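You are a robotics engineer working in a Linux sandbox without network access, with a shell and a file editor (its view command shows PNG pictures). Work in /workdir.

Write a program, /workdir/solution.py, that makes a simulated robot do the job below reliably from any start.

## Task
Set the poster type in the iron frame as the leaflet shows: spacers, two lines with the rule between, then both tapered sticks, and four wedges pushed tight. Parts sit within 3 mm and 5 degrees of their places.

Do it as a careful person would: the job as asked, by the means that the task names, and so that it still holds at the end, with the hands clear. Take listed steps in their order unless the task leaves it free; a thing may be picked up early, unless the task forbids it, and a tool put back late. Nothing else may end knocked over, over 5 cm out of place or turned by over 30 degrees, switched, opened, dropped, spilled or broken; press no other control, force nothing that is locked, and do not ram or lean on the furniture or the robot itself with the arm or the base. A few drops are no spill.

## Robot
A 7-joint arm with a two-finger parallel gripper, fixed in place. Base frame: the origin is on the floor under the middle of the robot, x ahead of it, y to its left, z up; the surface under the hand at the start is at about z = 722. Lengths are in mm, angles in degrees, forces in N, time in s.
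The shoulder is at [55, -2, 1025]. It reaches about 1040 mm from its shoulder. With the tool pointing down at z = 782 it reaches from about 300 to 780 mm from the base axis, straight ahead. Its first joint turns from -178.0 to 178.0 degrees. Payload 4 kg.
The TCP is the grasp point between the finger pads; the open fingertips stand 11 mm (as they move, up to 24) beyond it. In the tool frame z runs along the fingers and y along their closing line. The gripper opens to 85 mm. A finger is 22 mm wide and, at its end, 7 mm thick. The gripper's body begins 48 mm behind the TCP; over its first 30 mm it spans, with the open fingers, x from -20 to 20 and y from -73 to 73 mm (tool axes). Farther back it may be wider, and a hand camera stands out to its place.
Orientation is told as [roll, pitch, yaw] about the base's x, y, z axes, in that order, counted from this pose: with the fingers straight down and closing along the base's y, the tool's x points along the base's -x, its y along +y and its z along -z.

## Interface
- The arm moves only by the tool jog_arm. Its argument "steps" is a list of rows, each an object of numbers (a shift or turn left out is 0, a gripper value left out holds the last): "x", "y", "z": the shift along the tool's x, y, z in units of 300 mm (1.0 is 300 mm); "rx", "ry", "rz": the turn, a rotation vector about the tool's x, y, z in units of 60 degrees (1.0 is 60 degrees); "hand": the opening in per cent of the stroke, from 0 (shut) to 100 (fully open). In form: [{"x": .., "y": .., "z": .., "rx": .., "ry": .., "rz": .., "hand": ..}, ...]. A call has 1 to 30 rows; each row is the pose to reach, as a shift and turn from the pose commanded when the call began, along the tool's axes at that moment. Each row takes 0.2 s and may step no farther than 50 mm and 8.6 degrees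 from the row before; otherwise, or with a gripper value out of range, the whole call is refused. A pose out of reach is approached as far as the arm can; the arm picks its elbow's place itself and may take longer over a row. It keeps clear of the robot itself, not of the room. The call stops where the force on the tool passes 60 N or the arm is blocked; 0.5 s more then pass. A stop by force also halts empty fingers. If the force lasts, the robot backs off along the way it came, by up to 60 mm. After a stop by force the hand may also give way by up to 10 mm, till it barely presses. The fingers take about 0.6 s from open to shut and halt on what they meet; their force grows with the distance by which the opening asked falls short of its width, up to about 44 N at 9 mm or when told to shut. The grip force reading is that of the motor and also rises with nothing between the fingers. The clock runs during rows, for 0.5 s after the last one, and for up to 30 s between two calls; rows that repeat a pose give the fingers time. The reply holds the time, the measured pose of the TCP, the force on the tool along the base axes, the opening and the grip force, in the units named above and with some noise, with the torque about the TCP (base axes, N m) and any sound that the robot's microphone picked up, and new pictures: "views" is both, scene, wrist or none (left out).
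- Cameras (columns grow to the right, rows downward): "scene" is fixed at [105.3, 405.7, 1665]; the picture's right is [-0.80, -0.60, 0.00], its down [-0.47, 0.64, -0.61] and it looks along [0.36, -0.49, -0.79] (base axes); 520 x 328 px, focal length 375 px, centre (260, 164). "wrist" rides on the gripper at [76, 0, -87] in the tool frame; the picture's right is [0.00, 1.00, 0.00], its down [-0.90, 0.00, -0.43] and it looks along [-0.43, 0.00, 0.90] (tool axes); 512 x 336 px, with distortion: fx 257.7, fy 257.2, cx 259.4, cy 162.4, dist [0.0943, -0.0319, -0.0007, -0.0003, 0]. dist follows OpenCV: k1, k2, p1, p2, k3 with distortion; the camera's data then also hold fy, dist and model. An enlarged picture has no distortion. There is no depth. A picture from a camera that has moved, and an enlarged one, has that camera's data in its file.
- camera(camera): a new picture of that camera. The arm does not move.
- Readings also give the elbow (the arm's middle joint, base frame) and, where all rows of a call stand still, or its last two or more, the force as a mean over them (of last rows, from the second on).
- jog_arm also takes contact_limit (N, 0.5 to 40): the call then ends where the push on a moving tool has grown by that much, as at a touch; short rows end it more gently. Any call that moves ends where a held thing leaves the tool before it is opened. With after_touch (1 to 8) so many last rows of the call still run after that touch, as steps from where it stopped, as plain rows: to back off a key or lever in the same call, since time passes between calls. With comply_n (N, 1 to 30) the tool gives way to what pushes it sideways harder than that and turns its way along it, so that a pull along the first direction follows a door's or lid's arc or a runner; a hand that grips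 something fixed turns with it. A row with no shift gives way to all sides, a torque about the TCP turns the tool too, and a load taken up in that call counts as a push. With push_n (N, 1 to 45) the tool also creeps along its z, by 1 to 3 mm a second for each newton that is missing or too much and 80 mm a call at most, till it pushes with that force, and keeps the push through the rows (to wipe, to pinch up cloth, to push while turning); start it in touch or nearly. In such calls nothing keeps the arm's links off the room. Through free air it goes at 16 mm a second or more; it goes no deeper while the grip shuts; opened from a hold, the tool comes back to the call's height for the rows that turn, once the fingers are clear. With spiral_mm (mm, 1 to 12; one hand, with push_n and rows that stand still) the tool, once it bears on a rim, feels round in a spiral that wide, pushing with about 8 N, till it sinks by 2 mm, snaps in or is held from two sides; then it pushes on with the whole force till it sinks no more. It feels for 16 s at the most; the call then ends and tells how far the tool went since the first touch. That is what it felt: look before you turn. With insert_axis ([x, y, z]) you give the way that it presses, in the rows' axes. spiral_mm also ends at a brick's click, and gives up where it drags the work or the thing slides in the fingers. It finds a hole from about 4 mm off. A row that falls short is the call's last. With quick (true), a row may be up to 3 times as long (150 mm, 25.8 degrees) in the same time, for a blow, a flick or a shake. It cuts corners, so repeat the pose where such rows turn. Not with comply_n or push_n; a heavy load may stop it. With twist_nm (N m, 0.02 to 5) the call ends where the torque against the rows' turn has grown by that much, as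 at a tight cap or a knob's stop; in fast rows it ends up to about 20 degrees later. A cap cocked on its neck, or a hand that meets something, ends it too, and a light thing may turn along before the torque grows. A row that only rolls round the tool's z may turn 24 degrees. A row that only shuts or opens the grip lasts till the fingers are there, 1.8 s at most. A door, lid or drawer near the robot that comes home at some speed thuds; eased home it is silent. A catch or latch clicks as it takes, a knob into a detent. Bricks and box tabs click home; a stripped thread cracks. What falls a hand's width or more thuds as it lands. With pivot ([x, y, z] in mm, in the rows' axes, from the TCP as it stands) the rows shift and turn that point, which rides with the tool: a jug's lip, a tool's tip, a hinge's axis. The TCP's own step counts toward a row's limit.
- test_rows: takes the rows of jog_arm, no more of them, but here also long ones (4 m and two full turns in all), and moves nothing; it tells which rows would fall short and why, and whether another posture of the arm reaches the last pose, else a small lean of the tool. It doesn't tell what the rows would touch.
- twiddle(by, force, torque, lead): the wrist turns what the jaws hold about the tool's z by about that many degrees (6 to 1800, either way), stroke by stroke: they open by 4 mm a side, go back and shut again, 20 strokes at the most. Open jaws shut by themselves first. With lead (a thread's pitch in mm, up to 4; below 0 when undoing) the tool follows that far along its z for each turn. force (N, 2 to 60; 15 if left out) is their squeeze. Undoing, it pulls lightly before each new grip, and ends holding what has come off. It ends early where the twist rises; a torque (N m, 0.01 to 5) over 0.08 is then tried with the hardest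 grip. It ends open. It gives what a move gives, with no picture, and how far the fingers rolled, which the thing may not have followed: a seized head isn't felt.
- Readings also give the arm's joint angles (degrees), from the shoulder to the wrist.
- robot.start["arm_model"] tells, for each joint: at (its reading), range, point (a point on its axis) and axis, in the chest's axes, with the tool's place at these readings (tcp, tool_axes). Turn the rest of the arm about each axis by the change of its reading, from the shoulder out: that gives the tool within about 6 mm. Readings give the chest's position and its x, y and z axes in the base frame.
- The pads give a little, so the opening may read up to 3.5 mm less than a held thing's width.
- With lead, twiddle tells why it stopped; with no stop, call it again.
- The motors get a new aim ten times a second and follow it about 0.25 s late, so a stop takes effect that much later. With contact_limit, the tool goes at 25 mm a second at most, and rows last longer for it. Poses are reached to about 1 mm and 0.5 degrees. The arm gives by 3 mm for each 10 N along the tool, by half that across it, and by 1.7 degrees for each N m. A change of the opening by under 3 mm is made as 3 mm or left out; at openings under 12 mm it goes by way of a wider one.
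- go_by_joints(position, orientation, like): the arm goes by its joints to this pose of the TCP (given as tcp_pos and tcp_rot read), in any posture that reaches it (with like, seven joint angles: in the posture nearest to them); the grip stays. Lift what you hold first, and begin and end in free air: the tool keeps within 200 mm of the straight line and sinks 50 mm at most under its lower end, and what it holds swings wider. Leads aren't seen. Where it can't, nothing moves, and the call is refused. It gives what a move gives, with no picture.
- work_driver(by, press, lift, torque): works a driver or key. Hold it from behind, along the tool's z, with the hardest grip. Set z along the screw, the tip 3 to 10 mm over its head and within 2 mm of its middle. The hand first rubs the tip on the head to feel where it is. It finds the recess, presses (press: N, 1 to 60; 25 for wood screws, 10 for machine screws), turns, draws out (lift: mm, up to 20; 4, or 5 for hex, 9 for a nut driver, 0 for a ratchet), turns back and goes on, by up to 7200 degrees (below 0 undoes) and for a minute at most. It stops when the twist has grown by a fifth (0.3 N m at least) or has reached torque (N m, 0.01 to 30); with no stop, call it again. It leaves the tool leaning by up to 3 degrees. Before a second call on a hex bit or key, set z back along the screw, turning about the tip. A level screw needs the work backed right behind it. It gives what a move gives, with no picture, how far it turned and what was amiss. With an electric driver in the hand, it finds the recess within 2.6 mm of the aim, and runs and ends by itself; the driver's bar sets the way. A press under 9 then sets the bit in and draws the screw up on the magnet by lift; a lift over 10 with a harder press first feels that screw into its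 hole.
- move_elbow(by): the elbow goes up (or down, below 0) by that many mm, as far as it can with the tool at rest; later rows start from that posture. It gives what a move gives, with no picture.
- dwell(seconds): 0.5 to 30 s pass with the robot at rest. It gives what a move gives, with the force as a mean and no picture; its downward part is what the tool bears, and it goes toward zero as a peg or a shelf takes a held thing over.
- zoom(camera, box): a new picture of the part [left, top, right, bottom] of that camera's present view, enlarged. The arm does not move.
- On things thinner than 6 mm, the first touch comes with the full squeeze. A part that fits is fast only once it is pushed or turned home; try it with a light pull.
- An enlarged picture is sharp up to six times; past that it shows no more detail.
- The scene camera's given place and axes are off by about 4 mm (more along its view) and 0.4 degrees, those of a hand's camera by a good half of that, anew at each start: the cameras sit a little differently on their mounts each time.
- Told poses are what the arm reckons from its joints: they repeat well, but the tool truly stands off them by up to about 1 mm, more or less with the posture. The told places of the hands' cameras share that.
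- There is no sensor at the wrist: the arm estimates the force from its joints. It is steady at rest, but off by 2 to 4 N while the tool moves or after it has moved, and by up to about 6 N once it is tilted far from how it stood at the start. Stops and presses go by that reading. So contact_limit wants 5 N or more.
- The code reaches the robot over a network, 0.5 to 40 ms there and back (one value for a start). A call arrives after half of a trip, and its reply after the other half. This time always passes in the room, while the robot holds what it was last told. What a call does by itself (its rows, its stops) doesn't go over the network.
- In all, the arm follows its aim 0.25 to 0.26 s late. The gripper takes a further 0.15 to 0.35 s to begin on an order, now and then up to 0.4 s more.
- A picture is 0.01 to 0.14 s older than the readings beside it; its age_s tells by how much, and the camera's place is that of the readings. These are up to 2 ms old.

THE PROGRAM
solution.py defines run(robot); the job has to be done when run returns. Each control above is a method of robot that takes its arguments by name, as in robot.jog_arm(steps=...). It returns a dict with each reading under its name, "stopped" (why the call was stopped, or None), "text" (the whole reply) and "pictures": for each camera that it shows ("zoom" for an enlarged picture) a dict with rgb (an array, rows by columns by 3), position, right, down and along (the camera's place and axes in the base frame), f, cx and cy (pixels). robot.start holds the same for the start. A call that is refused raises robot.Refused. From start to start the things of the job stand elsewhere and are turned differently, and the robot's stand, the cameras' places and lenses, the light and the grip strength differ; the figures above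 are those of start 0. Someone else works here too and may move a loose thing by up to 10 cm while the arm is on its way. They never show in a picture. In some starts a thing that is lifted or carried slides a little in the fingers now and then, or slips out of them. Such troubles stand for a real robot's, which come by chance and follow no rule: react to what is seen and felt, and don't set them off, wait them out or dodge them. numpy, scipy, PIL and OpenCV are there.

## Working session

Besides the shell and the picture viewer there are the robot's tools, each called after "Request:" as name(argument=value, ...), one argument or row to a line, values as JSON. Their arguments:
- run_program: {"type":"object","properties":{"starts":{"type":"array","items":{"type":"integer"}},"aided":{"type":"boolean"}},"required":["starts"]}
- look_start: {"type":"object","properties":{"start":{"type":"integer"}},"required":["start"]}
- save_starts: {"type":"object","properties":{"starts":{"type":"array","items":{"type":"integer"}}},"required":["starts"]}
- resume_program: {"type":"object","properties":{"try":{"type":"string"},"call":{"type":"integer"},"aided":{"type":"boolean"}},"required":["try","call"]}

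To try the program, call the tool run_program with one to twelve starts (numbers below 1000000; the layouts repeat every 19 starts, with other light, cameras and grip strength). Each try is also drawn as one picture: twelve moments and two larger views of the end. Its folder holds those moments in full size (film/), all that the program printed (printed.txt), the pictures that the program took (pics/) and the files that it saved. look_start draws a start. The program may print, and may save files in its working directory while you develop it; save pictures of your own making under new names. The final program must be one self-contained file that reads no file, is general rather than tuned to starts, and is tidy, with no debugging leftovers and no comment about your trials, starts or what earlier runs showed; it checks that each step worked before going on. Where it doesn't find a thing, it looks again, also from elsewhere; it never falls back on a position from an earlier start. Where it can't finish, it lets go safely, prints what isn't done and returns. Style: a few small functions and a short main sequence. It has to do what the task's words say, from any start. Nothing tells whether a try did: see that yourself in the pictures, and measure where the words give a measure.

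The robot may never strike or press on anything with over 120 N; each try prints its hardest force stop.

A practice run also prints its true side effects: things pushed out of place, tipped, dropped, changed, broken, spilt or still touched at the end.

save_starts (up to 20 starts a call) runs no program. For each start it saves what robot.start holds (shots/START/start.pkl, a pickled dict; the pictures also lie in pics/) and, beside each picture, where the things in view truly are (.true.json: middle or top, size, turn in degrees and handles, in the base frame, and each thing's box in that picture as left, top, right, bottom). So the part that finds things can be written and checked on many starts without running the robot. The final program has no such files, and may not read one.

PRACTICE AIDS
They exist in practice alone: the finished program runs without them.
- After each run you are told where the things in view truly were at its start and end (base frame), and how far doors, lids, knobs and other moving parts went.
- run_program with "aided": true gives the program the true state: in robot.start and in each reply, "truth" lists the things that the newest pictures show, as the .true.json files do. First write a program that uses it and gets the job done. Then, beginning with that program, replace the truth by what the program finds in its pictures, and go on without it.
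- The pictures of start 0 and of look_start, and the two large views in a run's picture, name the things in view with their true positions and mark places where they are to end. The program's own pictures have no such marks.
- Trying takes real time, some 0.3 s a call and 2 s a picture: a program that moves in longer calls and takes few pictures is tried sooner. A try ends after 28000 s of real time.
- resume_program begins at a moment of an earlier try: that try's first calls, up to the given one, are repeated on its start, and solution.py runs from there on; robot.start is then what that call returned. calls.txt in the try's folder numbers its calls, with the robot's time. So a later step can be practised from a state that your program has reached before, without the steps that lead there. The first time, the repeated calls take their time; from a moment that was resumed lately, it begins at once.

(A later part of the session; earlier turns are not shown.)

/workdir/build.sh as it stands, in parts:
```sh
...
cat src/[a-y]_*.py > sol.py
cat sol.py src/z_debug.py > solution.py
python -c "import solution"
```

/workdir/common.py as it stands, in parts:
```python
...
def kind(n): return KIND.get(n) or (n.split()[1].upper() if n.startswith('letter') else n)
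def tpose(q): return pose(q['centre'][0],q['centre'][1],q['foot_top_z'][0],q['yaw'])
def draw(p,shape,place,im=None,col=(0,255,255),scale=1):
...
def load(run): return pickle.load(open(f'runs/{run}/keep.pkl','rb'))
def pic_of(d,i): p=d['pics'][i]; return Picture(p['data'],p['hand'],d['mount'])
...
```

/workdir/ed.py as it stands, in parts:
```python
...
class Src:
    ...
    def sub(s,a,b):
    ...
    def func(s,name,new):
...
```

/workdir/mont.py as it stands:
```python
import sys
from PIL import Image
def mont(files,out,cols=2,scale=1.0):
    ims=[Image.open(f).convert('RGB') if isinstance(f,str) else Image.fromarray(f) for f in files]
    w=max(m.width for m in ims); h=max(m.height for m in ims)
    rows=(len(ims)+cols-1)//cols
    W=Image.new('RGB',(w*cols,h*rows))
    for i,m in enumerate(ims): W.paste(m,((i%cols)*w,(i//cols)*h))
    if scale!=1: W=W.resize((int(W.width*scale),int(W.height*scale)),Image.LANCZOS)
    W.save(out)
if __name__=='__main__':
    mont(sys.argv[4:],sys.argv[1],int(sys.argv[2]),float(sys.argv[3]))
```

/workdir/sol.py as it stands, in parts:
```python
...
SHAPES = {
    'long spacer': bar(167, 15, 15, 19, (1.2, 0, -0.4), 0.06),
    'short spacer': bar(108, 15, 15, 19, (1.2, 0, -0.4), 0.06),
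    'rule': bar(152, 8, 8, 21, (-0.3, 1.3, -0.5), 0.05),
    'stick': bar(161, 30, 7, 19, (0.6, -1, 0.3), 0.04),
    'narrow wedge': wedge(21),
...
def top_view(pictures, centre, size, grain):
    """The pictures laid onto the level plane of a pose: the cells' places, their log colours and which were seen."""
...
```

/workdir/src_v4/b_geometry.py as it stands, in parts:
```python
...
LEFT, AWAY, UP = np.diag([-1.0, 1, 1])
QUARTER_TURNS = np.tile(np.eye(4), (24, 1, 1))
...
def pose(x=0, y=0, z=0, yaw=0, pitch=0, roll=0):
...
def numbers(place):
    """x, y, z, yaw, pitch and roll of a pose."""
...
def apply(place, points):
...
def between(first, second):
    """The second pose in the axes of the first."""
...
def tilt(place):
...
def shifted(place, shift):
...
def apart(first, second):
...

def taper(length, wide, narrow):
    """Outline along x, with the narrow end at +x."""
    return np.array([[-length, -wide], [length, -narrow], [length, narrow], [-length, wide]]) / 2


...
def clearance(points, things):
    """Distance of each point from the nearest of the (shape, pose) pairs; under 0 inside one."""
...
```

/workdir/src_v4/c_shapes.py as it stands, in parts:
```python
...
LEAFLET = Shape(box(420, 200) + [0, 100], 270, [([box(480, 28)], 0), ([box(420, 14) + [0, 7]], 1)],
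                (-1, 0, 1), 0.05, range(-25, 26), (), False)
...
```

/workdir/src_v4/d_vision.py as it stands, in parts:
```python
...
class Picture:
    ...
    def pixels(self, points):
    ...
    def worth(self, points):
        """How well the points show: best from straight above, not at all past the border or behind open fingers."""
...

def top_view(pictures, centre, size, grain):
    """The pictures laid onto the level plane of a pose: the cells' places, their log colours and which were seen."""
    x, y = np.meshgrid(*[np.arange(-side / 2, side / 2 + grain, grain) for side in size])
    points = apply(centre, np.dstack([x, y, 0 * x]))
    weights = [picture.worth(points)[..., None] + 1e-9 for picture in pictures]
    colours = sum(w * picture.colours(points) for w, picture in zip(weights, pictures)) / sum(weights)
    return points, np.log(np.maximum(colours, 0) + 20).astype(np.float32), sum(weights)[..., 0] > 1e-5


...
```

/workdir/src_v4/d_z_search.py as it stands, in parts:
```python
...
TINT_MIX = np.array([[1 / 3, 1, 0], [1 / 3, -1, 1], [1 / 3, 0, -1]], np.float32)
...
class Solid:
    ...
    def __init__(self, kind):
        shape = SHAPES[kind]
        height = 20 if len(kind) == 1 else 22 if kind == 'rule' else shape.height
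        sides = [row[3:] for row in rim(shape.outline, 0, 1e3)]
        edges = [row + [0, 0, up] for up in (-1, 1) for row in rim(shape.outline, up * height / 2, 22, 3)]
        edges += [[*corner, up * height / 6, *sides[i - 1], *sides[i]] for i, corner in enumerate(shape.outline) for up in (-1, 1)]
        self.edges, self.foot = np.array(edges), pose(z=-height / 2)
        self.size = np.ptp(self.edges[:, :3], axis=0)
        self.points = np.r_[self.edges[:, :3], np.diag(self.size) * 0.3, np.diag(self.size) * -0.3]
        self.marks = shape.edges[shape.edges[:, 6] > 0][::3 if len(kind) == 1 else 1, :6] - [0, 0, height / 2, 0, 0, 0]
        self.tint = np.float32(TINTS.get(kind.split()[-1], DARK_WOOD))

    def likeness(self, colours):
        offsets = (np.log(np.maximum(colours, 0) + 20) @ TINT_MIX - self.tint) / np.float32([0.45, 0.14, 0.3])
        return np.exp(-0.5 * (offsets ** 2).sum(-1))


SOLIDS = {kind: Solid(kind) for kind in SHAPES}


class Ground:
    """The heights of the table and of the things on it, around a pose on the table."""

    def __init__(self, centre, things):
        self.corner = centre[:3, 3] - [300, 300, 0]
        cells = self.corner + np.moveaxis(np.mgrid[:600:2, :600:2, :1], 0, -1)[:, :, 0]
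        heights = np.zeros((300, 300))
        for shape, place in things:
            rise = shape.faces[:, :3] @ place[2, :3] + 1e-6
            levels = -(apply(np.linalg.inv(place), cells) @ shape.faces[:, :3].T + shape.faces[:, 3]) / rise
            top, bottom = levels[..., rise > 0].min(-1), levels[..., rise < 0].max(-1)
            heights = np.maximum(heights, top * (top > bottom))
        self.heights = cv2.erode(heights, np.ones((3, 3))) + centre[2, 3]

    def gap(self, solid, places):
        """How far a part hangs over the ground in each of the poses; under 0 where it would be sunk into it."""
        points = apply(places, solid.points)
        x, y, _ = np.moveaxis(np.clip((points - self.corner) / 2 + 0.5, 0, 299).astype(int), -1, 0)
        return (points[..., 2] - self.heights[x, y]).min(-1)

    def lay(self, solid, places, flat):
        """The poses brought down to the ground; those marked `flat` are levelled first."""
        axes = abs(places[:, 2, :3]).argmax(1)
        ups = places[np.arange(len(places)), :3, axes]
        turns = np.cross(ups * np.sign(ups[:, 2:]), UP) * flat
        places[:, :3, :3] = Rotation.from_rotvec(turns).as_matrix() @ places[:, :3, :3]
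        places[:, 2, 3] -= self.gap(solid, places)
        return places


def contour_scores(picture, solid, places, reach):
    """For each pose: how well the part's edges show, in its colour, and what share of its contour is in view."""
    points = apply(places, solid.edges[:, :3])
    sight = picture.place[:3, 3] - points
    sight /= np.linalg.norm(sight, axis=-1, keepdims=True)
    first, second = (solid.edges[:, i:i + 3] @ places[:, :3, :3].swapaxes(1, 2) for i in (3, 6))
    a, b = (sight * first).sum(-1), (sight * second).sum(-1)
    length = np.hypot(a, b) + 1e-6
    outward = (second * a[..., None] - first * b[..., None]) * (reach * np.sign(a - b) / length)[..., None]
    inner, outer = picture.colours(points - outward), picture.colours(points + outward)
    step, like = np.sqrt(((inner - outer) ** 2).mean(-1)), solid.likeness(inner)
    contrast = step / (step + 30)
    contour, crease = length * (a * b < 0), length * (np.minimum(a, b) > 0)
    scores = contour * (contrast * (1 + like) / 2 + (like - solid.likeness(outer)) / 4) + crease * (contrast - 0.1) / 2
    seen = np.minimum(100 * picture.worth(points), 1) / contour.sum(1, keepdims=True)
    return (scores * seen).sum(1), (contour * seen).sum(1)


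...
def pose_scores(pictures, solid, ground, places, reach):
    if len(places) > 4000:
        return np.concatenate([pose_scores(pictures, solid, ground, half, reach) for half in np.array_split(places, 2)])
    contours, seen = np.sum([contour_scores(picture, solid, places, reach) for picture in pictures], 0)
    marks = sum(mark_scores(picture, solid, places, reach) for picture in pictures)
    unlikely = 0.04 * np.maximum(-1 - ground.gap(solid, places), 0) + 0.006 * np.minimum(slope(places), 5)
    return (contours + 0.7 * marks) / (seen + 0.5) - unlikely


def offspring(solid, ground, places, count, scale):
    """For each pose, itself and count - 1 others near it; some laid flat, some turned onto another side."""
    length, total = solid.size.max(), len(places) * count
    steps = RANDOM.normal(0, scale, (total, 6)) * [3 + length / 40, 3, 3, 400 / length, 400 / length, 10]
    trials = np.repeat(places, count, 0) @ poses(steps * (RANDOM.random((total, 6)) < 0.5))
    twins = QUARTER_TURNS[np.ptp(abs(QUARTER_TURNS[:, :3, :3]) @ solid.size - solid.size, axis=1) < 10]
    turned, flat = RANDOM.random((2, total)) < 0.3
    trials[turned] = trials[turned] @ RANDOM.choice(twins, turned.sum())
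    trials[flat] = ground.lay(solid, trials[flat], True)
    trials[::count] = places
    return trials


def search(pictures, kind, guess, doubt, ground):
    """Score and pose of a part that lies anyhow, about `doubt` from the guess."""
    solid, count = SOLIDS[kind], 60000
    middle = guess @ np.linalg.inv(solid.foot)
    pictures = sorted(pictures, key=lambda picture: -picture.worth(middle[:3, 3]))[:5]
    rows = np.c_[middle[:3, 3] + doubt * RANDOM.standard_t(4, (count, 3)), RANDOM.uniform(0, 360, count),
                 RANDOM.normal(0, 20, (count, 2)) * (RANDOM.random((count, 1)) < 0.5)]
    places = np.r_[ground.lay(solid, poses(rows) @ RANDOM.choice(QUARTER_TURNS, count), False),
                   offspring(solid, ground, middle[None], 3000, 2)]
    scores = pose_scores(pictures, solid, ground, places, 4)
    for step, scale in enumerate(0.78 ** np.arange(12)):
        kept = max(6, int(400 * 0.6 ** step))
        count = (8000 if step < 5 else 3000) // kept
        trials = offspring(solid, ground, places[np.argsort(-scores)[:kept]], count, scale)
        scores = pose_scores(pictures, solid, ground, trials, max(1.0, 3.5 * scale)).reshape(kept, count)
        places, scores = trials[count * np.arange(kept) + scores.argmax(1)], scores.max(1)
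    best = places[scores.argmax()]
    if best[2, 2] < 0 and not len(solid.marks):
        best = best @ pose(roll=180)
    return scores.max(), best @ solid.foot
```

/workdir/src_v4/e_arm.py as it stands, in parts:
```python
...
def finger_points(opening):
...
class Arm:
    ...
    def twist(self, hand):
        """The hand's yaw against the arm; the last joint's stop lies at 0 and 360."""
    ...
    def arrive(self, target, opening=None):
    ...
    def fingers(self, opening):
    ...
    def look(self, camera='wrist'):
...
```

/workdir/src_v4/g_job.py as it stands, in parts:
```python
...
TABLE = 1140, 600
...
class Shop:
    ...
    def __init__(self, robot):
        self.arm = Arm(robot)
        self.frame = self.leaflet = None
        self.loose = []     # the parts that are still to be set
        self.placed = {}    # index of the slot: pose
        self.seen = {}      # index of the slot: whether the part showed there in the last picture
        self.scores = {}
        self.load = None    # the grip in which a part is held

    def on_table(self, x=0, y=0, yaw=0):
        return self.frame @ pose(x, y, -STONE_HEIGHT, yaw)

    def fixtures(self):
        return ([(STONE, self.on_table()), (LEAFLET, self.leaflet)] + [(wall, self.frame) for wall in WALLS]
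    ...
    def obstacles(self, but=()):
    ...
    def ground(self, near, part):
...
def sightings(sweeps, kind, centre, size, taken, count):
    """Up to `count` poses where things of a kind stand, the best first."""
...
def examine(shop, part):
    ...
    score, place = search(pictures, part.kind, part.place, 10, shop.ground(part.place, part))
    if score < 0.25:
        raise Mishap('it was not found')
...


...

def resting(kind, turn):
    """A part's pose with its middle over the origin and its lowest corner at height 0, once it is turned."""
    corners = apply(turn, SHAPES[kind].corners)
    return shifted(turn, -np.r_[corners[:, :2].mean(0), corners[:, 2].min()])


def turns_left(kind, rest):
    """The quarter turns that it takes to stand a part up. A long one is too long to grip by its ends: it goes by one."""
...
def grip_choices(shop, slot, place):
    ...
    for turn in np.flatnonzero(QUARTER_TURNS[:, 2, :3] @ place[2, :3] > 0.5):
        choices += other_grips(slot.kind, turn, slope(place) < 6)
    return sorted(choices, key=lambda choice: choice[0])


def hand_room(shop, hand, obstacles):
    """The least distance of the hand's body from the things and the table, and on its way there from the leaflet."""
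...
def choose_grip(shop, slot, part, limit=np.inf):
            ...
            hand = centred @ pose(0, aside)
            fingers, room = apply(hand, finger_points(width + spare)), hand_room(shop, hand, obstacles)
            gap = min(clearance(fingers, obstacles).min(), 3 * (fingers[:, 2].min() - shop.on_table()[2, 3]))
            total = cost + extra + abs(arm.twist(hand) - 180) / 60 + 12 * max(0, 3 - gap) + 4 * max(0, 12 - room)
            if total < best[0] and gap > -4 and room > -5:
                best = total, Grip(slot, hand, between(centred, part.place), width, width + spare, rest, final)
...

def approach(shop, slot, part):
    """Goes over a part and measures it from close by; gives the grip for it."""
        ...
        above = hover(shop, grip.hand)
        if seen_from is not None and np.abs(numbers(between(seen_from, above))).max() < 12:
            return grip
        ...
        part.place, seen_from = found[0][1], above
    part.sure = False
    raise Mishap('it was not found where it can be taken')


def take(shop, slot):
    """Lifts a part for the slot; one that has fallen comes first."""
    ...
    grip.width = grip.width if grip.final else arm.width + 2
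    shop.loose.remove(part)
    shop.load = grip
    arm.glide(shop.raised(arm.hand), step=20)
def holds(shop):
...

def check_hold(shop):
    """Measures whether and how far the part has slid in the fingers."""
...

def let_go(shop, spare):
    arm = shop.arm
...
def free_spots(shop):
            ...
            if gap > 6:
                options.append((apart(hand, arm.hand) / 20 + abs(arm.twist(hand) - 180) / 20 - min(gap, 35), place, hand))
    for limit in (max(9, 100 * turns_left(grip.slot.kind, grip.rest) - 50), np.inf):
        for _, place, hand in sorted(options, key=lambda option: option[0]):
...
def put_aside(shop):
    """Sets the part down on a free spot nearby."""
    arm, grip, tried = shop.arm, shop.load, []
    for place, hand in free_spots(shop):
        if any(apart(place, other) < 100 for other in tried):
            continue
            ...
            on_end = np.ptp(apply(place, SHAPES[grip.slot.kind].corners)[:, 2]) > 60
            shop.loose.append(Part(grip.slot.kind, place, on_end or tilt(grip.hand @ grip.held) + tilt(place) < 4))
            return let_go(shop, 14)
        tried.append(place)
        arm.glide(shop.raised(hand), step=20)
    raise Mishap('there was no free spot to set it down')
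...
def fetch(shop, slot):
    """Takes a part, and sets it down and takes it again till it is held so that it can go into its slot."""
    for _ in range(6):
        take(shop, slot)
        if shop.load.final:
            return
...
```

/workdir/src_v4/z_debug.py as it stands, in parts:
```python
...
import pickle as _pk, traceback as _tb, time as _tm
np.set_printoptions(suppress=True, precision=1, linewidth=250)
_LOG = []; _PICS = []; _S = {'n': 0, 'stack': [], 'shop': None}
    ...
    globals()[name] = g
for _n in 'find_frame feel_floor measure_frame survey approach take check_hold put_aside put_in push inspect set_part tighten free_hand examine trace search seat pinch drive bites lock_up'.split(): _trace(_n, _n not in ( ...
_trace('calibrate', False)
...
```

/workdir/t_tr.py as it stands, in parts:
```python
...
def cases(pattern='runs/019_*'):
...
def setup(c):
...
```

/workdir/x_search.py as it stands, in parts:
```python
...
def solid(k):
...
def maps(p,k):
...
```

View /workdir/v/a.png

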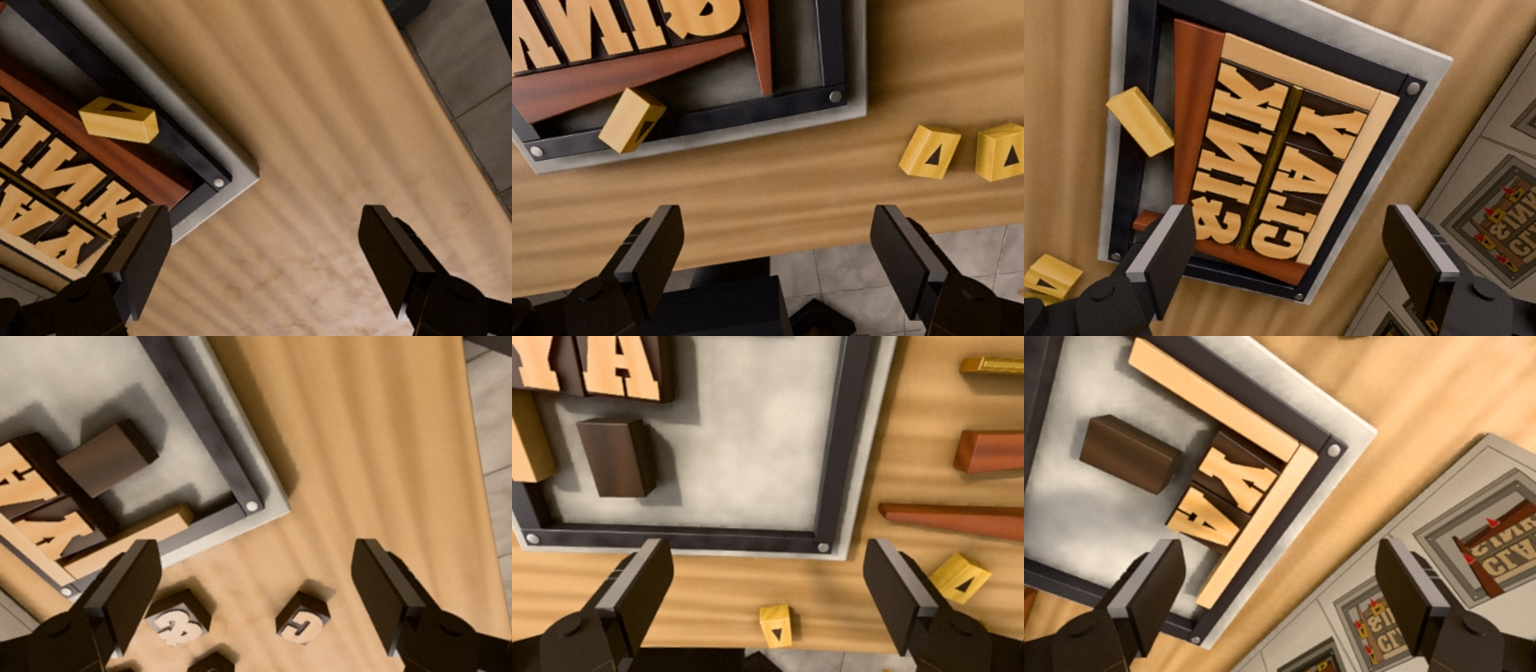

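```bash
cd /workdir && export OMP_NUM_THREADS=1; grep -n "slope(\|\.lay(\|\.gap(\|Ground(\|resting(" src/*.py t_x*.py t_chain.py | cut -c1-170; cat > e1.py <<'E'
from ed import Src
s=Src('b_geometry.py')
s.func('slope','')
s=Src('d_z_search.py')
s.sub('''        self.size = np.ptp(self.edges[:, :3], axis=0)
''','''        self.size, self.normals = np.ptp(self.edges[:, :3], axis=0), np.r_[sides, [UP, -UP]]
''')
s.sub('''        return np.exp(-0.5 * (offsets ** 2).sum(-1))
''','''        return np.exp(-0.5 * (offsets ** 2).sum(-1))

    def slope(self, places):
        """How far the poses are from lying flat on any face."""
        return np.degrees(np.arccos(np.minimum(-(places[..., 2, :3] @ self.normals.T).min(-1), 1)))

    def flat(self, places):
        """The poses tipped onto their lowest faces."""
        faces = self.normals[(places[:, 2, :3] @ self.normals.T).argmin(1)]
        turns = np.cross(np.einsum('nij,nj->ni', places[:, :3, :3], faces), -UP)
        places = places.copy()
        places[:, :3, :3] = Rotation.from_rotvec(turns).as_matrix() @ places[:, :3, :3]
        return places
''')
i=s.t.index('class Ground:'); j=s.t.index('def contour_scores')
s.t=s.t[:i]+'''def relief(cells, things):
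    """How high the things stand over each of the points."""
    heights = np.zeros(cells.shape[:-1])
    for shape, place in things:
        rise = shape.faces[:, :3] @ place[2, :3] + 1e-6
        levels = -(apply(np.linalg.inv(place), cells) @ shape.faces[:, :3].T + shape.faces[:, 3]) / rise
        top, bottom = levels[..., rise > 0].min(-1), levels[..., rise < 0].max(-1)
        heights = np.maximum(heights, top * (top > bottom))
    return heights


class Ground:
    """The heights of the table and of the things on it, around a pose on the table. The first thing is the stone."""

    def __init__(self, centre, things):
        self.corner = centre[:3, 3] - [300, 300, 0]
        cells = self.corner + np.moveaxis(np.mgrid[:600:2, :600:2, :1], 0, -1)[:, :, 0]
        floor, tops = (relief(cells, some) + centre[2, 3] for some in (things[:1], things))
        self.maps = np.array([cv2.erode(tops, np.ones((3, 3))), cv2.dilate(tops, np.ones((7, 7))), floor])

    def under(self, solid, places):
        """The heights of a part's points, and under each the ground's least and greatest height and the floor's."""
        points = apply(places, solid.points)
        x, y, _ = np.moveaxis(np.clip((points - self.corner) / 2 + 0.5, 0, 299).astype(int), -1, 0)
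        return points[..., 2], *self.maps[:, x, y]

    def lay(self, solid, places):
        """The poses brought down to the ground."""
        z, low, _, _ = self.under(solid, places)
        places[:, 2, 3] -= (z - low).min(-1)
        return places

    def unlikely(self, solid, places):
        """A penalty for poses that are sunk in, that are off the floor, or that lean; most where the ground is even."""
        z, low, high, floor = self.under(solid, places)
        sunk, lifted, even = -(z - low).min(-1), (z - floor).min(-1), high.max(-1) - low.min(-1) < 3
        return (0.04 * np.maximum(sunk - 1, 0) + np.interp(lifted, (3, 20, 35, 50), (0, 0.15, 0.17, 1))
                + np.interp(solid.slope(places), (0, 5, 20), (0, 0.03, 0.03)) * (1 + 4 * even))


'''+s.t[j:]
s.sub('contour.sum(1, keepdims=True)','(contour.sum(1, keepdims=True) + 1e-6)')
s.sub('''    unlikely = 0.04 * np.maximum(-1 - ground.gap(solid, places), 0) + 0.006 * np.minimum(slope(places), 5)
    return (contours + 0.7 * marks) / (seen + 0.5) - unlikely''','''    return (contours + 0.7 * marks) / (seen + 0.5) - ground.unlikely(solid, places)''')
s.sub('ground.lay(solid, trials[flat], True)','ground.lay(solid, solid.flat(trials[flat]))')
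s.sub('RANDOM.choice(QUARTER_TURNS, count), False)','RANDOM.choice(QUARTER_TURNS, count))')
s=Src('g_job.py')
s.func('trace','''
def patches(pictures, kind, centre, taken):
    """The places on the table that look most like a part's colour and are not a known thing."""
    points, colours, seen = top_view(pictures, centre @ pose(z=20), TABLE, 4)
    like = SOLIDS[kind].likeness(np.exp(colours) - 20) * seen
    like = cv2.GaussianBlur(like, (0, 0), 2) - cv2.GaussianBlur(like, (0, 0), 8)
    like[cv2.dilate(relief(points, taken), np.ones((5, 5))) + relief(points, taken) > 0] = 0
    for _ in range(2):
        point = points[np.unravel_index(like.argmax(), like.shape)]
        like[np.linalg.norm(points - point, axis=-1) < 50] = 0
        yield pose(*point)


def trace(shop, sweeps, part):
    """Looks for a part that is no longer as it was: near where it was last, and anywhere on the table."""
    pictures, table = sweeps[0] + sweeps[1], shop.on_table(-40, 40)
    taken = shop.obstacles(but=[other for other in shop.loose if not other.sure])
    hints = [*sightings(sweeps, part.kind, table, TABLE, taken, 1), *patches(pictures, part.kind, table, taken[1:])]
    found = [search(pictures, part.kind, place, doubt, shop.ground(place, part))
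             for place, doubt in [(part.place, 45)] + [(place, 10) for place in hints]]
    score, place = max(found, key=lambda sighting: sighting[0])
    if score > 0.2:
        part.place = place
''')
s.sub('cv2.dilate(relief(points, taken), np.ones((5, 5))) + relief(points, taken) > 0','clearance(points, taken) < 10')
s.func('resting','''
def resting(kind, turn):
    """A part's pose with its middle over the origin and a face flat at height 0, once it is turned."""
    turn = SOLIDS[kind].flat(turn[None])[0]
    corners = apply(turn, SHAPES[kind].corners)
    return shifted(turn, -np.r_[corners[:, :2].mean(0), corners[:, 2].min()])
''')
s.sub('slope(place) < 6','SOLIDS[slot.kind].slope(place) < 6')
E
python e1.py; ./build.sh; cat > t_tr2.py <<'E'
from t_tr import *
import sol, multiprocessing as mp
C=cases()
def job(n):
    c=C[n]; sh,sw,part=setup(c); q=c['q']; out=[]; S=sol.search
    def spy(*a):
        r=S(*a); m=apply(r[1],[[0,0,10]])[0]
        out.append(f"{r[0]:.2f}"+(f"e{np.linalg.norm(m-q['centre']):.0f}" if q else '')+f"t{tilt(r[1]):.0f}"); return r
    sol.search=spy; t=time.time(); sol.trace(sh,sw,part); sol.search=S
    m=apply(part.place,[[0,0,10]])[0]; e=q and np.linalg.norm(m-q['centre'])
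    return f"{n} {c['kind'][:8]} T{q and q['tilt']} {' '.join(out)} {'BAD' if q and e>6 else ''} {apply(np.linalg.inv(sh.frame),[m])[0].round() if not q or e>6 else ''} {time.time()-t:.0f}s"
if __name__=='__main__':
    ids=eval(sys.argv[1]) if sys.argv[1:] else range(len(C))
    with mp.Pool(2) as pool:
        for r in pool.imap(job,ids): print(r,flush=True)
E
timeout 570 python t_tr2.py "[9,10,12,15,16,7,4,22,3,26,11,19,6]"
```

```text
src/b_geometry.py:56:def slope(places):
src/d_z_search.py:61:        places[:, 2, 3] -= self.gap(solid, places)
src/d_z_search.py:99:    unlikely = 0.04 * np.maximum(-1 - ground.gap(solid, places), 0) + 0.006 * np.minimum(slope(places), 5)
src/d_z_search.py:111:    trials[flat] = ground.lay(solid, trials[flat], True)
src/d_z_search.py:123:    places = np.r_[ground.lay(solid, poses(rows) @ RANDOM.choice(QUARTER_TURNS, count), False),
src/g_job.py:43:        return Ground(pose(*near[:2, 3], self.on_table()[2, 3]), self.obstacles(but=[part]))
src/g_job.py:249:def resting(kind, turn):
src/g_job.py:290:        tips, end = np.linalg.inv(rest) @ pose(side * x, 0, z, 0, side * pitch), resting(kind, pose(pitch=-90 * side) @ rest)
src/g_job.py:298:    rest = resting(kind, QUARTER_TURNS[turn])
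src/g_job.py:307:        choices += other_grips(slot.kind, turn, slope(place) < 6)
t_x4.py:6:    ps=[pic_of(c['d'],i) for i in c['ids']]; g=pose(*c['pt'][:2],722); G=sol.Ground(g,things_of(n))
9 short sp T90 0.51e156t15 0.55e1t90 0.55e1t90 0.25e303t90   86s
10 A T90 0.27e212t70 0.26e3t92 0.23e282t90 BAD [-31.  39.  31.] 68s
12 L T180 0.41e1t180 0.39e1t180 0.31e93t107   54s
15 I T90 0.41e1t180 0.43e1t180 0.35e377t90   49s
16 short sp T90 0.46e1t90 0.47e1t90 0.47e1t90 0.24e315t90   90s
7 narrow w TNone 0.78t20 0.30t86 0.12t180  [102.  72.  27.] 60s
4 stick T0 0.28e1t0 0.22e379t60 0.16e232t90   89s
22 stick T0 0.35e1t0 0.39e1t0 0.16e399t88   97s
3 N T0 0.57e2t0 0.32e111t170 0.55e2t0   74s
26 stick T0 0.22e87t83 0.19e691t0 0.18e346t61 BAD [-18.  62.  46.] 89s
11 Y T90 0.41e2t91 0.45e2t90 0.30e743t90   61s
19 rule T97 0.30e168t75 0.34e6t72 0.27e174t75   78s
6 narrow w T74 0.61e1t72 0.61e1t71 0.18e209t76   58s
```

```bash
cd /workdir && export OMP_NUM_THREADS=1; cat > t_tr3.py <<'E'
from t_tr import *
C=cases(); rows=[]
for n in eval(sys.argv[1]):
    c=C[n]; sh,sw,part=setup(c); pt=np.array(c['q']['centre'],float); row=[]
    for p in sorted(sw[0]+sw[1],key=lambda p:-p.worth(pt))[:6]:
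        u=p.pixels(pt).astype(int); im=cv2.copyMakeBorder(np.clip(p.image,0,255).astype('u1'),80,80,80,80,0); u=np.clip(u,0,[511,335])
        im=cv2.resize(im[u[1]+15:u[1]+145,u[0]+15:u[0]+145],(250,250),interpolation=cv2.INTER_CUBIC); cv2.putText(im,'%.2f'%p.worth(pt),(2,14),0,.5,(255,255,0),1); row.append(im)
    rows.append(np.hstack(row))
cv2.imwrite('v/a.png',np.vstack(rows)[...,::-1])
E
python t_tr3.py "[10,26,19]"
```

```text
(no output)
```

View /workdir/v/a.png

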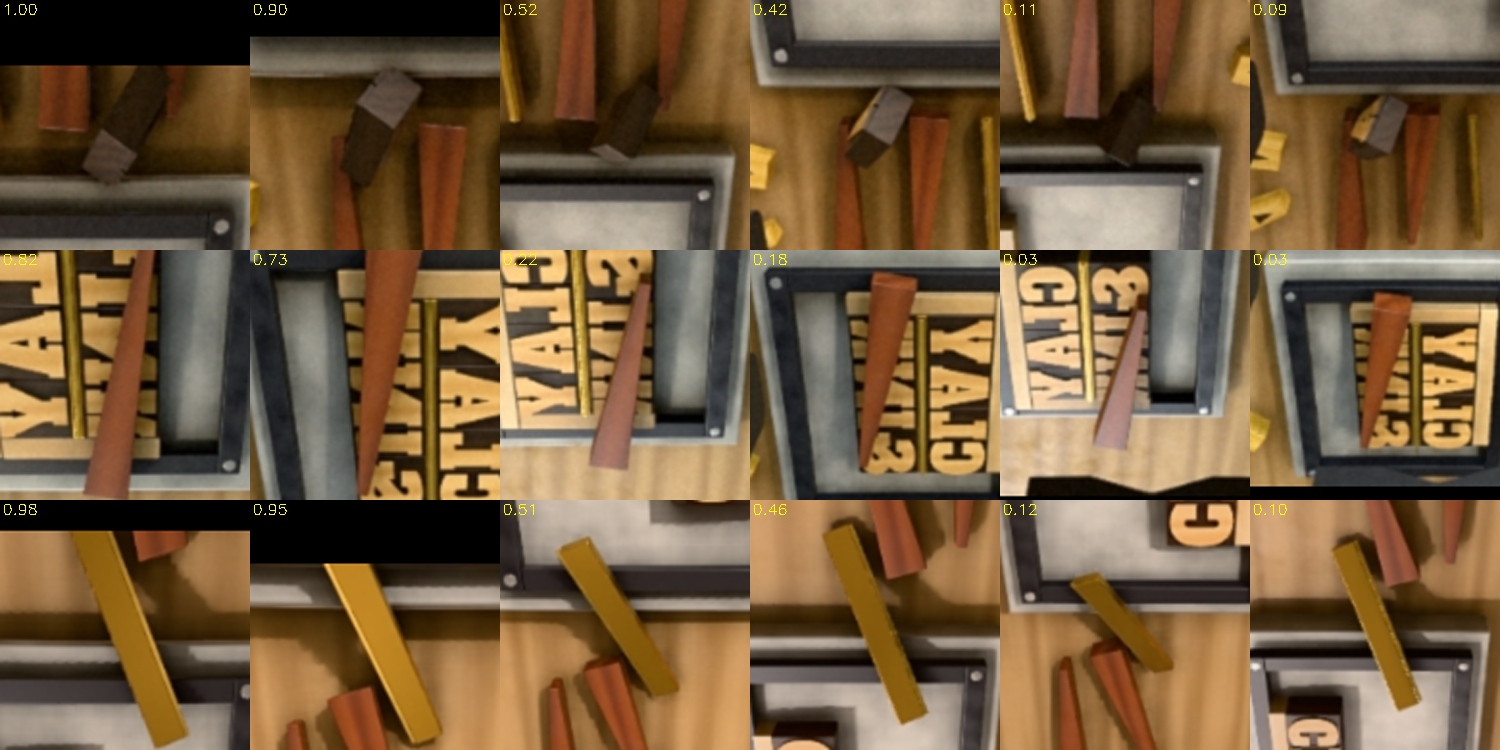

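```bash
cd /workdir && export OMP_NUM_THREADS=1; cat > e2.py <<'E'
from ed import Src
s=Src('d_z_search.py')
s.sub('''        self.points = np.r_[self.edges[:, :3], np.diag(self.size) * 0.3, np.diag(self.size) * -0.3]
''','''        self.points = np.unique(np.r_[self.edges[:, :3], self.edges[:, :3] * [0.8, 0, 1]], axis=0)
''')
s.sub('''    def likeness(self, colours):
        offsets = (np.log(np.maximum(colours, 0) + 20) @ TINT_MIX''','''    def likeness(self, colours):
        offsets = (colours @ TINT_MIX''')
s.sub('''    inner, outer = picture.colours(points - outward), picture.colours(points + outward)
''','''    inner, outer = logs(picture.colours(points - outward)), logs(picture.colours(points + outward))
''')
s.sub('step / (step + 30)\n','step / (step + 0.25)\n')
s=Src('d_vision.py')
s.sub('def top_view(','''def logs(colours):
    return np.log(np.maximum(colours, 0) + 20).astype(np.float32)


def top_view(''')
s.sub('np.log(np.maximum(colours, 0) + 20).astype(np.float32), sum','logs(colours), sum')
s=Src('g_job.py')
s.sub('likeness(np.exp(colours) - 20)','likeness(colours)')
s.sub('''    hints = [*sightings(sweeps, part.kind, table, TABLE, taken, 1), *patches(pictures, part.kind, table, taken[1:])]
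''','''    alike = [thing for thing in taken if thing[0] is LEAFLET or thing[0].channel == SHAPES[part.kind].channel]
    hints = [*sightings(sweeps, part.kind, table, TABLE, taken, 1), *patches(pictures, part.kind, table, alike)]
''')
E
python e2.py; ./build.sh; timeout 570 python t_tr2.py "[9,10,12,15,16,4,22,26,11,19]"; sed -n 1,40p t_x2.py | cut -c1-200
```

```text
9 short sp T90 0.51e1t90 0.56e1t90 0.56e1t90 0.26e303t90   77s
10 A T90 0.37e5t101 0.41e2t88 0.33e217t143   57s
12 L T180 0.48e1t180 0.46e1t180 0.32e92t107   54s
15 I T90 0.45e1t180 0.47e1t180 0.33e295t145   49s
16 short sp T90 0.46e1t90 0.46e1t90 0.46e1t90 0.28e317t90   75s
4 stick T0 0.35e1t0 0.23e70t23 0.36e1t0   84s
22 stick T0 0.42e1t0 0.45e1t1 0.42e1t0   82s
26 stick T0 0.32e1t0 0.36e1t1 0.34e1t0   82s
11 Y T90 0.49e2t91 0.52e2t90 0.26e238t90   54s
19 rule T97 0.31e174t75 0.33e10t76 0.32e6t67 BAD [142. -19.   9.] 67s
from t_dropset import *
from x_search import *
import x_search, multiprocessing as mp
cv2.setNumThreads(1)
C=cases(); REF=pickle.load(open('droptruth.pkl','rb'))
def things_of(n):
    c=C[n]; d=c['d']; F=d['frame']; things=[(STONE,F@pose(z=-24))]+[(w,F) for w in WALLS]; seen=[np.array(c['q']['centre'])]
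    for i in c['ids']:
        for q in d['pics'][i]['truth']:
            k=kind(q['name']); t=np.array(q['centre'])
            if k not in SHAPES or any(np.linalg.norm(t-s)<3 for s in seen): continue
            seen.append(t)
            if q['tilt']<4: things.append((SHAPES[k],tpose(q))); continue
            for m in range(len(C)):
                if C[m]['run']==c['run'] and REF[m] and C[m]['kind']==k and np.linalg.norm(C[m]['q']['centre']-t)<6: things.append((SHAPES[k],REF[m][1])); break
    return things
def error(k,a,b):
    A,B=apply(a,SHAPES[k].corners),apply(b,SHAPES[k].corners); D=np.linalg.norm(A[:,None]-B,axis=-1)
    return max(D.min(0).max(),D.min(1).max()), (len(k)==1 or 'wedge' in k) and a[:3,2]@b[:3,2]<.8
def job(n):
    c=C[n]
    if REF[n] is None: return None
    ps=[pic_of(c['d'],i) for i in c['ids']]
    s,pl=search(ps,c['kind'],c['pt'],things_of(n),722.)
    if P['two']: s,pl=max((s,pl),search(ps,c['kind'],apply(pl,[[0,0,10]])[0],things_of(n),722.,seed=1,sd=P['two']),key=lambda f:f[0])
    return s,pl,*error(c['kind'],pl,REF[n][1])
if __name__=='__main__':
    for spec in sys.argv[1:] or ['']:
        old=dict(P); P.update(eval(f'dict({spec})')); t=time.time()
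        with mp.Pool(2) as pool: R=pool.map(job,range(len(C)),1)
        P.update(old); pickle.dump(R,open('dropres.pkl','wb'))
        print(spec,'time',int(time.time()-t),'median',np.median([r[2] for r in R if r]).round(1),'bad:',*[f"{n}:{C[n]['kind'][:6]}({r[0]:.2f}/{REF[n][0]:.2f} e{r[2]:.0f}{'F' if r[3] else ''})" for n,r
```

```bash
cd /workdir && export OMP_NUM_THREADS=1; cat > t_r2.py <<'E'
from common import *
def rule_views():
    out=[]
    for run in sorted(glob.glob('runs/01[789]_*')):
        d=load(run[5:])
        for i,p in enumerate(d['pics']):
            st=p['stack']
            if not st or not (st[-1] in('examine','approach') or 'drop' in st[-1]) or not p['truth']: continue
            for q in p['truth']:
                if kind(q['name'])=='rule' and abs(q['foot_top_z'][0]-722)<2:
                    P=pic_of(d,i); c=np.array(q['centre'],float)
                    if P.worth(c)>.15 and np.linalg.norm(P.place[:3,3]-c)<230: out.append((run[-3:],i,q,P))
    return out
if __name__=='__main__':
    V=rule_views(); from collections import Counter
    print(Counter((r,q['tilt']) for r,i,q,P in V))
    ims=[]; cnt=Counter()
    for r,i,q,P in V:
        cnt[r,q['tilt']]+=1
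        if cnt[r,q['tilt']]>(1 if q['tilt']<5 else 3): continue
        c=np.array(q['centre'],float); u=P.pixels(c); e=P.pixels(c+pose(yaw=q['yaw'])[:3,0])-u
        M=cv2.getRotationMatrix2D(tuple(map(float,u)),float(np.degrees(np.arctan2(e[1],e[0])))+90,2.5); M[:,2]+=[95,70]-u
        im=cv2.warpAffine(np.clip(P.image,0,255).astype('u1'),M,(190,140),flags=cv2.INTER_CUBIC); cv2.putText(im,f"{r} {i} t{q['tilt']}",(2,12),0,.45,(255,255,255),1); ims.append(im)
    while len(ims)%8: ims.append(0*ims[0])
    cv2.imwrite('v/a.png',np.vstack([np.hstack(ims[i:i+8]) for i in range(0,len(ims),8)])[...,::-1])
E
python t_r2.py
```

```text
Counter({('110', 0): 3, ('113', 0): 3, ('120', 95): 3, ('101', 0): 2, ('103', 0): 2, ('104', 0): 2, ('106', 0): 2, ('107', 0): 2, ('111', 0): 2, ('112', 0): 2, ('114', 90): 2, ('115', 0): 2, ('118', 0): 2, ('120', 0): 2, ('123', 0): 2, ('100', 0): 1, ('102', 0): 1, ('108', 0): 1, ('114', 0): 1, ('116', 0): 1, ('117', 0): 1, ('119', 0): 1, ('120', 90): 1, ('120', 180): 1, ('122', 0): 1, ('122', 90): 1})
```

View /workdir/v/a.png

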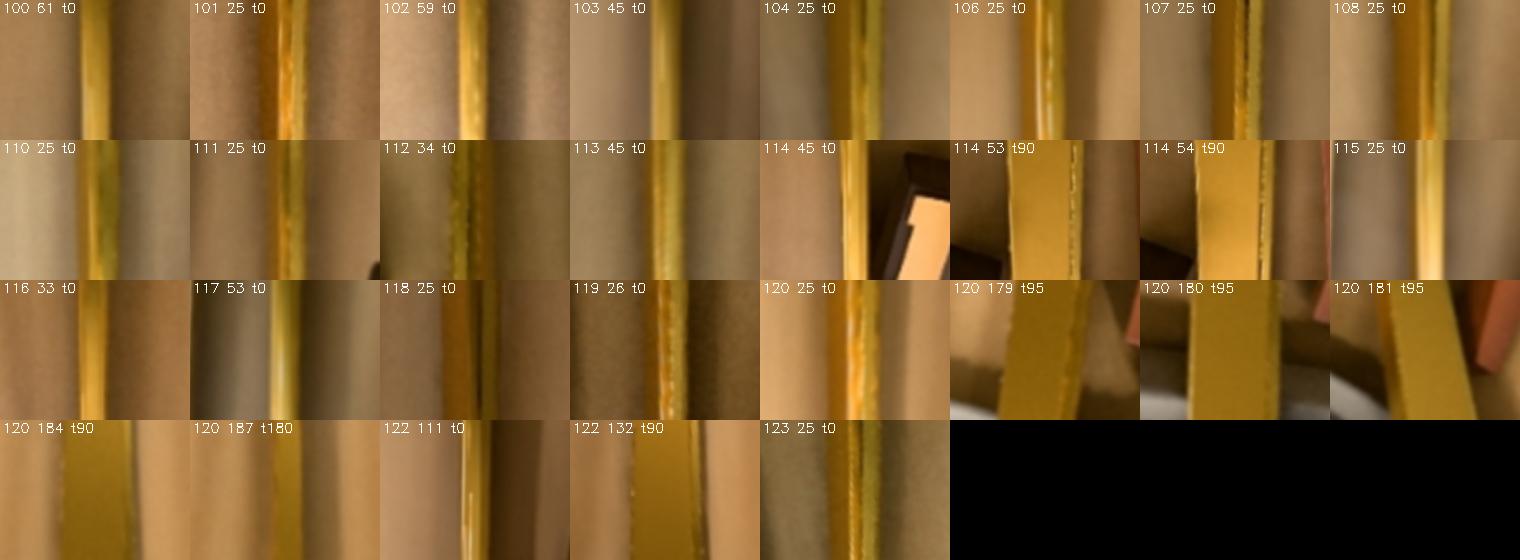

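```bash
cd /workdir && export OMP_NUM_THREADS=1; cat > t_r3.py <<'E'
from common import *
rows=[]
for run in sorted(glob.glob('runs/01[3789]_*')):
    try: d=load(run[5:])
    except Exception: continue
    for i,p in enumerate(d['pics']):
        if p['stack'] and p['stack'][-1]=='check_hold' and len(p['placed'])==6:
            P=pic_of(d,i); pl=p['hand']@p['load']
            way=np.sign(between(pl,P.place)[0,3])
            x,y=np.meshgrid(np.arange(20,80,.25)*way,np.arange(-8,8.1,.25))
            im=P.colours(apply(pl,np.dstack([x,y,0*x+22])))
            x,y=np.meshgrid(np.arange(25,70,3.)*way,np.arange(-5,5.1,.5))
            c=logs(P.colours(apply(pl,np.dstack([x,y,0*x+22]))))
            v=np.linalg.norm(c[5:16].std(0),axis=-1).mean(); v2=np.linalg.norm(c[6:15].std(0),axis=-1).mean()
            im=np.clip(im,0,255).astype('u1').copy(); cv2.putText(im,f"{run[-3:]} {v:.3f} {v2:.3f}",(2,12),0,.45,(255,255,255),1); rows.append(im); print(run[-3:],'%.3f'%v2,end='; ')
while len(rows)%6: rows.append(0*rows[0])
cv2.imwrite('v/a.png',np.vstack([np.hstack(rows[i:i+6]) for i in range(0,len(rows),6)])[...,::-1])
E
python t_r3.py
```

```text
t38 0.156; t41 0.172; t52 0.255; 100 0.134; 101 0.240; 102 0.206; 103 0.185; 104 0.182; 106 0.182; 107 0.204; 110 0.212; 111 0.200; 115 0.212; 118 0.173; 120 0.052; 122 0.025; 123 0.206; 
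```

View /workdir/v/a.png

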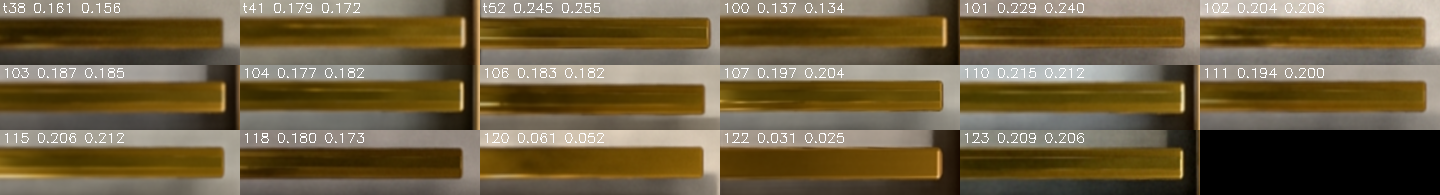

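```bash
cd /workdir && export OMP_NUM_THREADS=1; cat > e3.py <<'E'
from ed import Src
s=Src('b_geometry.py')
s.sub('''def taper(''','''def alike(first, second):
    return apart(first, second) < 12 and np.trace(first[:3, :3].T @ second[:3, :3]) > 1 + 2 * np.cos(np.radians(12))


def taper(''')
s=Src('g_job.py')
s.sub('''        self.load = None    # the grip in which a part is held
''','''        self.load = None    # the grip in which a part is held
        self.tried = []     # the hand's poses in grips that failed, and the parts' poses where they were set aside

    def repeats(self, place):
        return sum(alike(place, other) for other in self.tried)
''')
s.sub('''    alike = [thing for thing in taken if thing[0] is LEAFLET or thing[0].channel == SHAPES[part.kind].channel]
    hints = [*sightings(sweeps, part.kind, table, TABLE, taken, 1), *patches(pictures, part.kind, table, alike)]
''','''    similar = [thing for thing in taken if thing[0] is LEAFLET or thing[0].channel == SHAPES[part.kind].channel]
    hints = [*sightings(sweeps, part.kind, table, TABLE, taken, 1), *patches(pictures, part.kind, table, similar)]
''')
s.sub('''            fingers, room = apply(hand, finger_points(width + spare)), hand_room(shop, hand, obstacles)
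            gap = min(clearance(fingers, obstacles).min(), 3 * (fingers[:, 2].min() - shop.on_table()[2, 3]))
            total = cost + extra + abs(arm.twist(hand) - 180) / 60 + 12 * max(0, 3 - gap) + 4 * max(0, 12 - room)
''','''            fingers = apply(hand, np.concatenate([finger_points(width + share * spare) for share in (0, 0.5, 1)]))
            gap = min(clearance(fingers, obstacles).min(), 3 * (fingers[:, 2].min() - shop.on_table()[2, 3]))
            room = hand_room(shop, hand, obstacles)
            total = (cost + extra + abs(arm.twist(hand) - 180) / 60 + 12 * max(0, 3 - gap) + 4 * max(0, 12 - room)
                     + 25 * shop.repeats(hand))
''')
s.sub("np.abs(numbers(between(seen_from, above))).max() < 12","alike(seen_from, above)")
s.sub('''    part.sure = False
    arm.arrive(grip.hand @''','''    part.sure = False
    shop.tried.append(grip.hand)
    arm.arrive(grip.hand @''')
s.sub('''    shop.loose.remove(part)
''','''    shop.tried.pop()
    shop.loose.remove(part)
''')
s.sub('''                options.append((apart(hand, arm.hand) / 20 + abs(arm.twist(hand) - 180) / 20 - min(gap, 35), place, hand))
''','''                cost = apart(hand, arm.hand) / 20 + abs(arm.twist(hand) - 180) / 20 + 25 * shop.repeats(place)
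                options.append((cost - min(gap, 35), place, hand))
''')
s.sub('''on_end or tilt(grip.hand @ grip.held) + tilt(place) < 4))
''','''on_end or tilt(grip.hand) + tilt(hand) < 4))
            shop.tried.append(place)
''')
s.sub('''    arm, grip, tried = shop.arm, shop.load, []''','''    arm, grip, blocked = shop.arm, shop.load, []''')
s.sub('for other in tried):','for other in blocked):')
s.sub('        tried.append(place)\n        arm.glide','        blocked.append(place)\n        arm.glide')
s.sub('def let_go(','''def check_ridge(shop):
    """The rule's shiny ridge shows as streaks along its top; without them, the rule is held upside down."""
    grip, picture = shop.load, shop.arm.look()
    place = shop.arm.hand @ grip.held
    x, y = np.meshgrid(np.arange(25, 70, 3) * np.sign(between(place, picture.place)[0, 3]), np.linspace(-2, 2, 9))
    colours = logs(picture.colours(apply(place, np.dstack([x, y, 0 * x + 22]))))
    if np.linalg.norm(colours.std(0), axis=-1).mean() < 0.09:
        grip.rest, grip.final = resting('rule', pose(roll=180)), False
        grip.held = grip.held @ grip.rest
    return np.linalg.norm(colours.std(0), axis=-1).mean()


def let_go(''')
s.sub('''    for _ in range(6):
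        take(shop, slot)
''','''    for _ in range(9):
        take(shop, slot)
        if slot.kind == 'rule' and shop.load.final and holds(shop):
            check_ridge(shop)
''')
s.sub("if score < 0.25:","if score < 0.2:")
s.sub("    if score > 0.2:\n        part.place = place","    if score > 0.15:\n        part.place = place")
s=Src('z_debug.py')
s.sub("take check_hold","take check_hold check_ridge")
s.sub("np.set_printoptions(","import warnings; warnings.filterwarnings('ignore', 'Gimbal')\nnp.set_printoptions(")
E
python e3.py; ./build.sh; cat t_chain.py; (timeout 1500 python t_x4.py > x4.out 2>&1 &)
```

```text
from t_dropset import *
REF=pickle.load(open('droptruth.pkl','rb')); C=cases()
def mk(c,n):
    d=c['d']; sh=Shop.__new__(Shop); sh.arm=FakeArm(d['pics'][c['ids'][0]]['hand']); sh.frame=d['frame']; sh.leaflet=d['leaflet']; sh.load=None; sh.loose=[]
    sh.placed={i:p for i,p in d['pics'][c['ids'][0]]['placed'].items() if i<100}
    sh.loose=[Part(k,p) for k,p in d['pics'][c['ids'][0]]['loose'] if apart(p,REF[n][1])>25]
    return sh
for n in map(int,sys.argv[1:]) if sys.argv[1:] else range(len(C)):
    c=C[n]
    if not REF[n]: continue
    t=time.time(); sh=mk(c,n); k=c['kind']; slot=[s for s in SLOTS if s.kind==k][0]; P=REF[n][1]
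    if P[2,2]<0 and not len(SOLIDS[k].marks): P=P@pose(0,0,19,0,0,180)
    part=Part(k,P); out=[]
    for _ in range(6):
        sh.loose.append(part); sh.load=None
        cost,g=choose_grip(sh,slot,part)
        if g is None: out.append('NOGRIP'); break
        if g.final: out.append('final'); break
        sh.loose.remove(part); sh.load=g; sh.arm.hand=sh.raised(g.hand)
        s=next(free_spots(sh),None)
        if s is None: out.append('NOSPOT'); break
        out.append(f'[{cost:.0f} {tilt(g.hand):.0f}>{tilt(s[1]):.0f}]'); part=Part(k,s[0])
    print(n,k[:6],int(tilt(P)),*out,'%.0fs'%(time.time()-t),end=' | ',flush=True)
```

```bash
cd /workdir && sleep 575; cat x4.out
```

```text
(no output)
```

```bash
cd /workdir && for i in $(seq 57); do [ -s x4.out ] && break; sleep 10; done; cat x4.out
```

```text
time 651 median 1.0 bad: 7:short (0.49 e12>12) 13:stick(0.41 e18>18) 46:narrow(0.83 e91>91F) 63:I(0.57 e5>5F) 65:stick(0.53 e11>11)
[0.37 0.41 0.41 0.42 0.43 0.44 0.44 0.45 0.45 0.46 0.47 0.48 0.48 0.49 0.49 0.5  0.5  0.5  0.5  0.51 0.51 0.51 0.52 0.53 0.53 0.56 0.57 0.57 0.58 0.58 0.58 0.6  0.6  0.65 0.66 0.67 0.68 0.69 0.74
 0.74 0.74 0.75 0.76 0.77 0.79 0.83 0.83 0.84 0.9  0.94 0.98 1.   1.04 1.06 1.09]
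```

```bash
cd /workdir && export OMP_NUM_THREADS=1; cat t_x3.py | cut -c1-220; python t_x3.py 7 13 46 63 65 2>&1 | tail -3; sed -i "s/sh.load=None; sh.loose=\[\]/sh.load=None; sh.loose=[]; sh.tried=[]/; s/for k,p in d\['pics'\]/for k,p,*_ in d['pics']/" t_chain.py; (timeout 560 python t_chain.py > chain.out 2>&1 &)
```

```text
from t_x2 import *
R=pickle.load(open('dropres.pkl','rb')); rows=[]
def wire(im,p,k,pl,col,off,sc):
    u=(p.pixels(apply(pl,SHAPES[k].corners))+.5-off)*sc
    for i in range(4):
        for a,b in ((i,(i+1)%4),(4+i,4+(i+1)%4),(i,i+4)): cv2.line(im,tuple(np.int32(u[a])),tuple(np.int32(u[b])),col,1)
for n in map(int,sys.argv[1:]):
    c=C[n]; ims=[]
    for i in c['ids']:
        p=pic_of(c['d'],i); u=np.clip(p.pixels((np.array(c['q']['centre'],float)+R[n][1][:3,3])/2).astype(int),0,[511,335]); im=cv2.copyMakeBorder(c['d']['pics'][i]['data']['rgb'],130,130,130,130,0)
        im=cv2.resize(im[u[1]+30:u[1]+230,u[0]+30:u[0]+230],(260,260),interpolation=cv2.INTER_CUBIC)
        wire(im,p,c['kind'],REF[n][1],(0,255,0),u-100,1.3); wire(im,p,c['kind'],R[n][1],(0,255,255),u-100,1.3); cv2.putText(im,str(n),(2,12),0,.45,(255,255,0),1); ims.append(im)
    rows.append(np.hstack(ims))
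if len(rows)%2: rows.append(0*rows[0])
cv2.imwrite('v/a.png',np.vstack([np.hstack(rows[i:i+2]) for i in range(0,len(rows),2)])[...,::-1])
```

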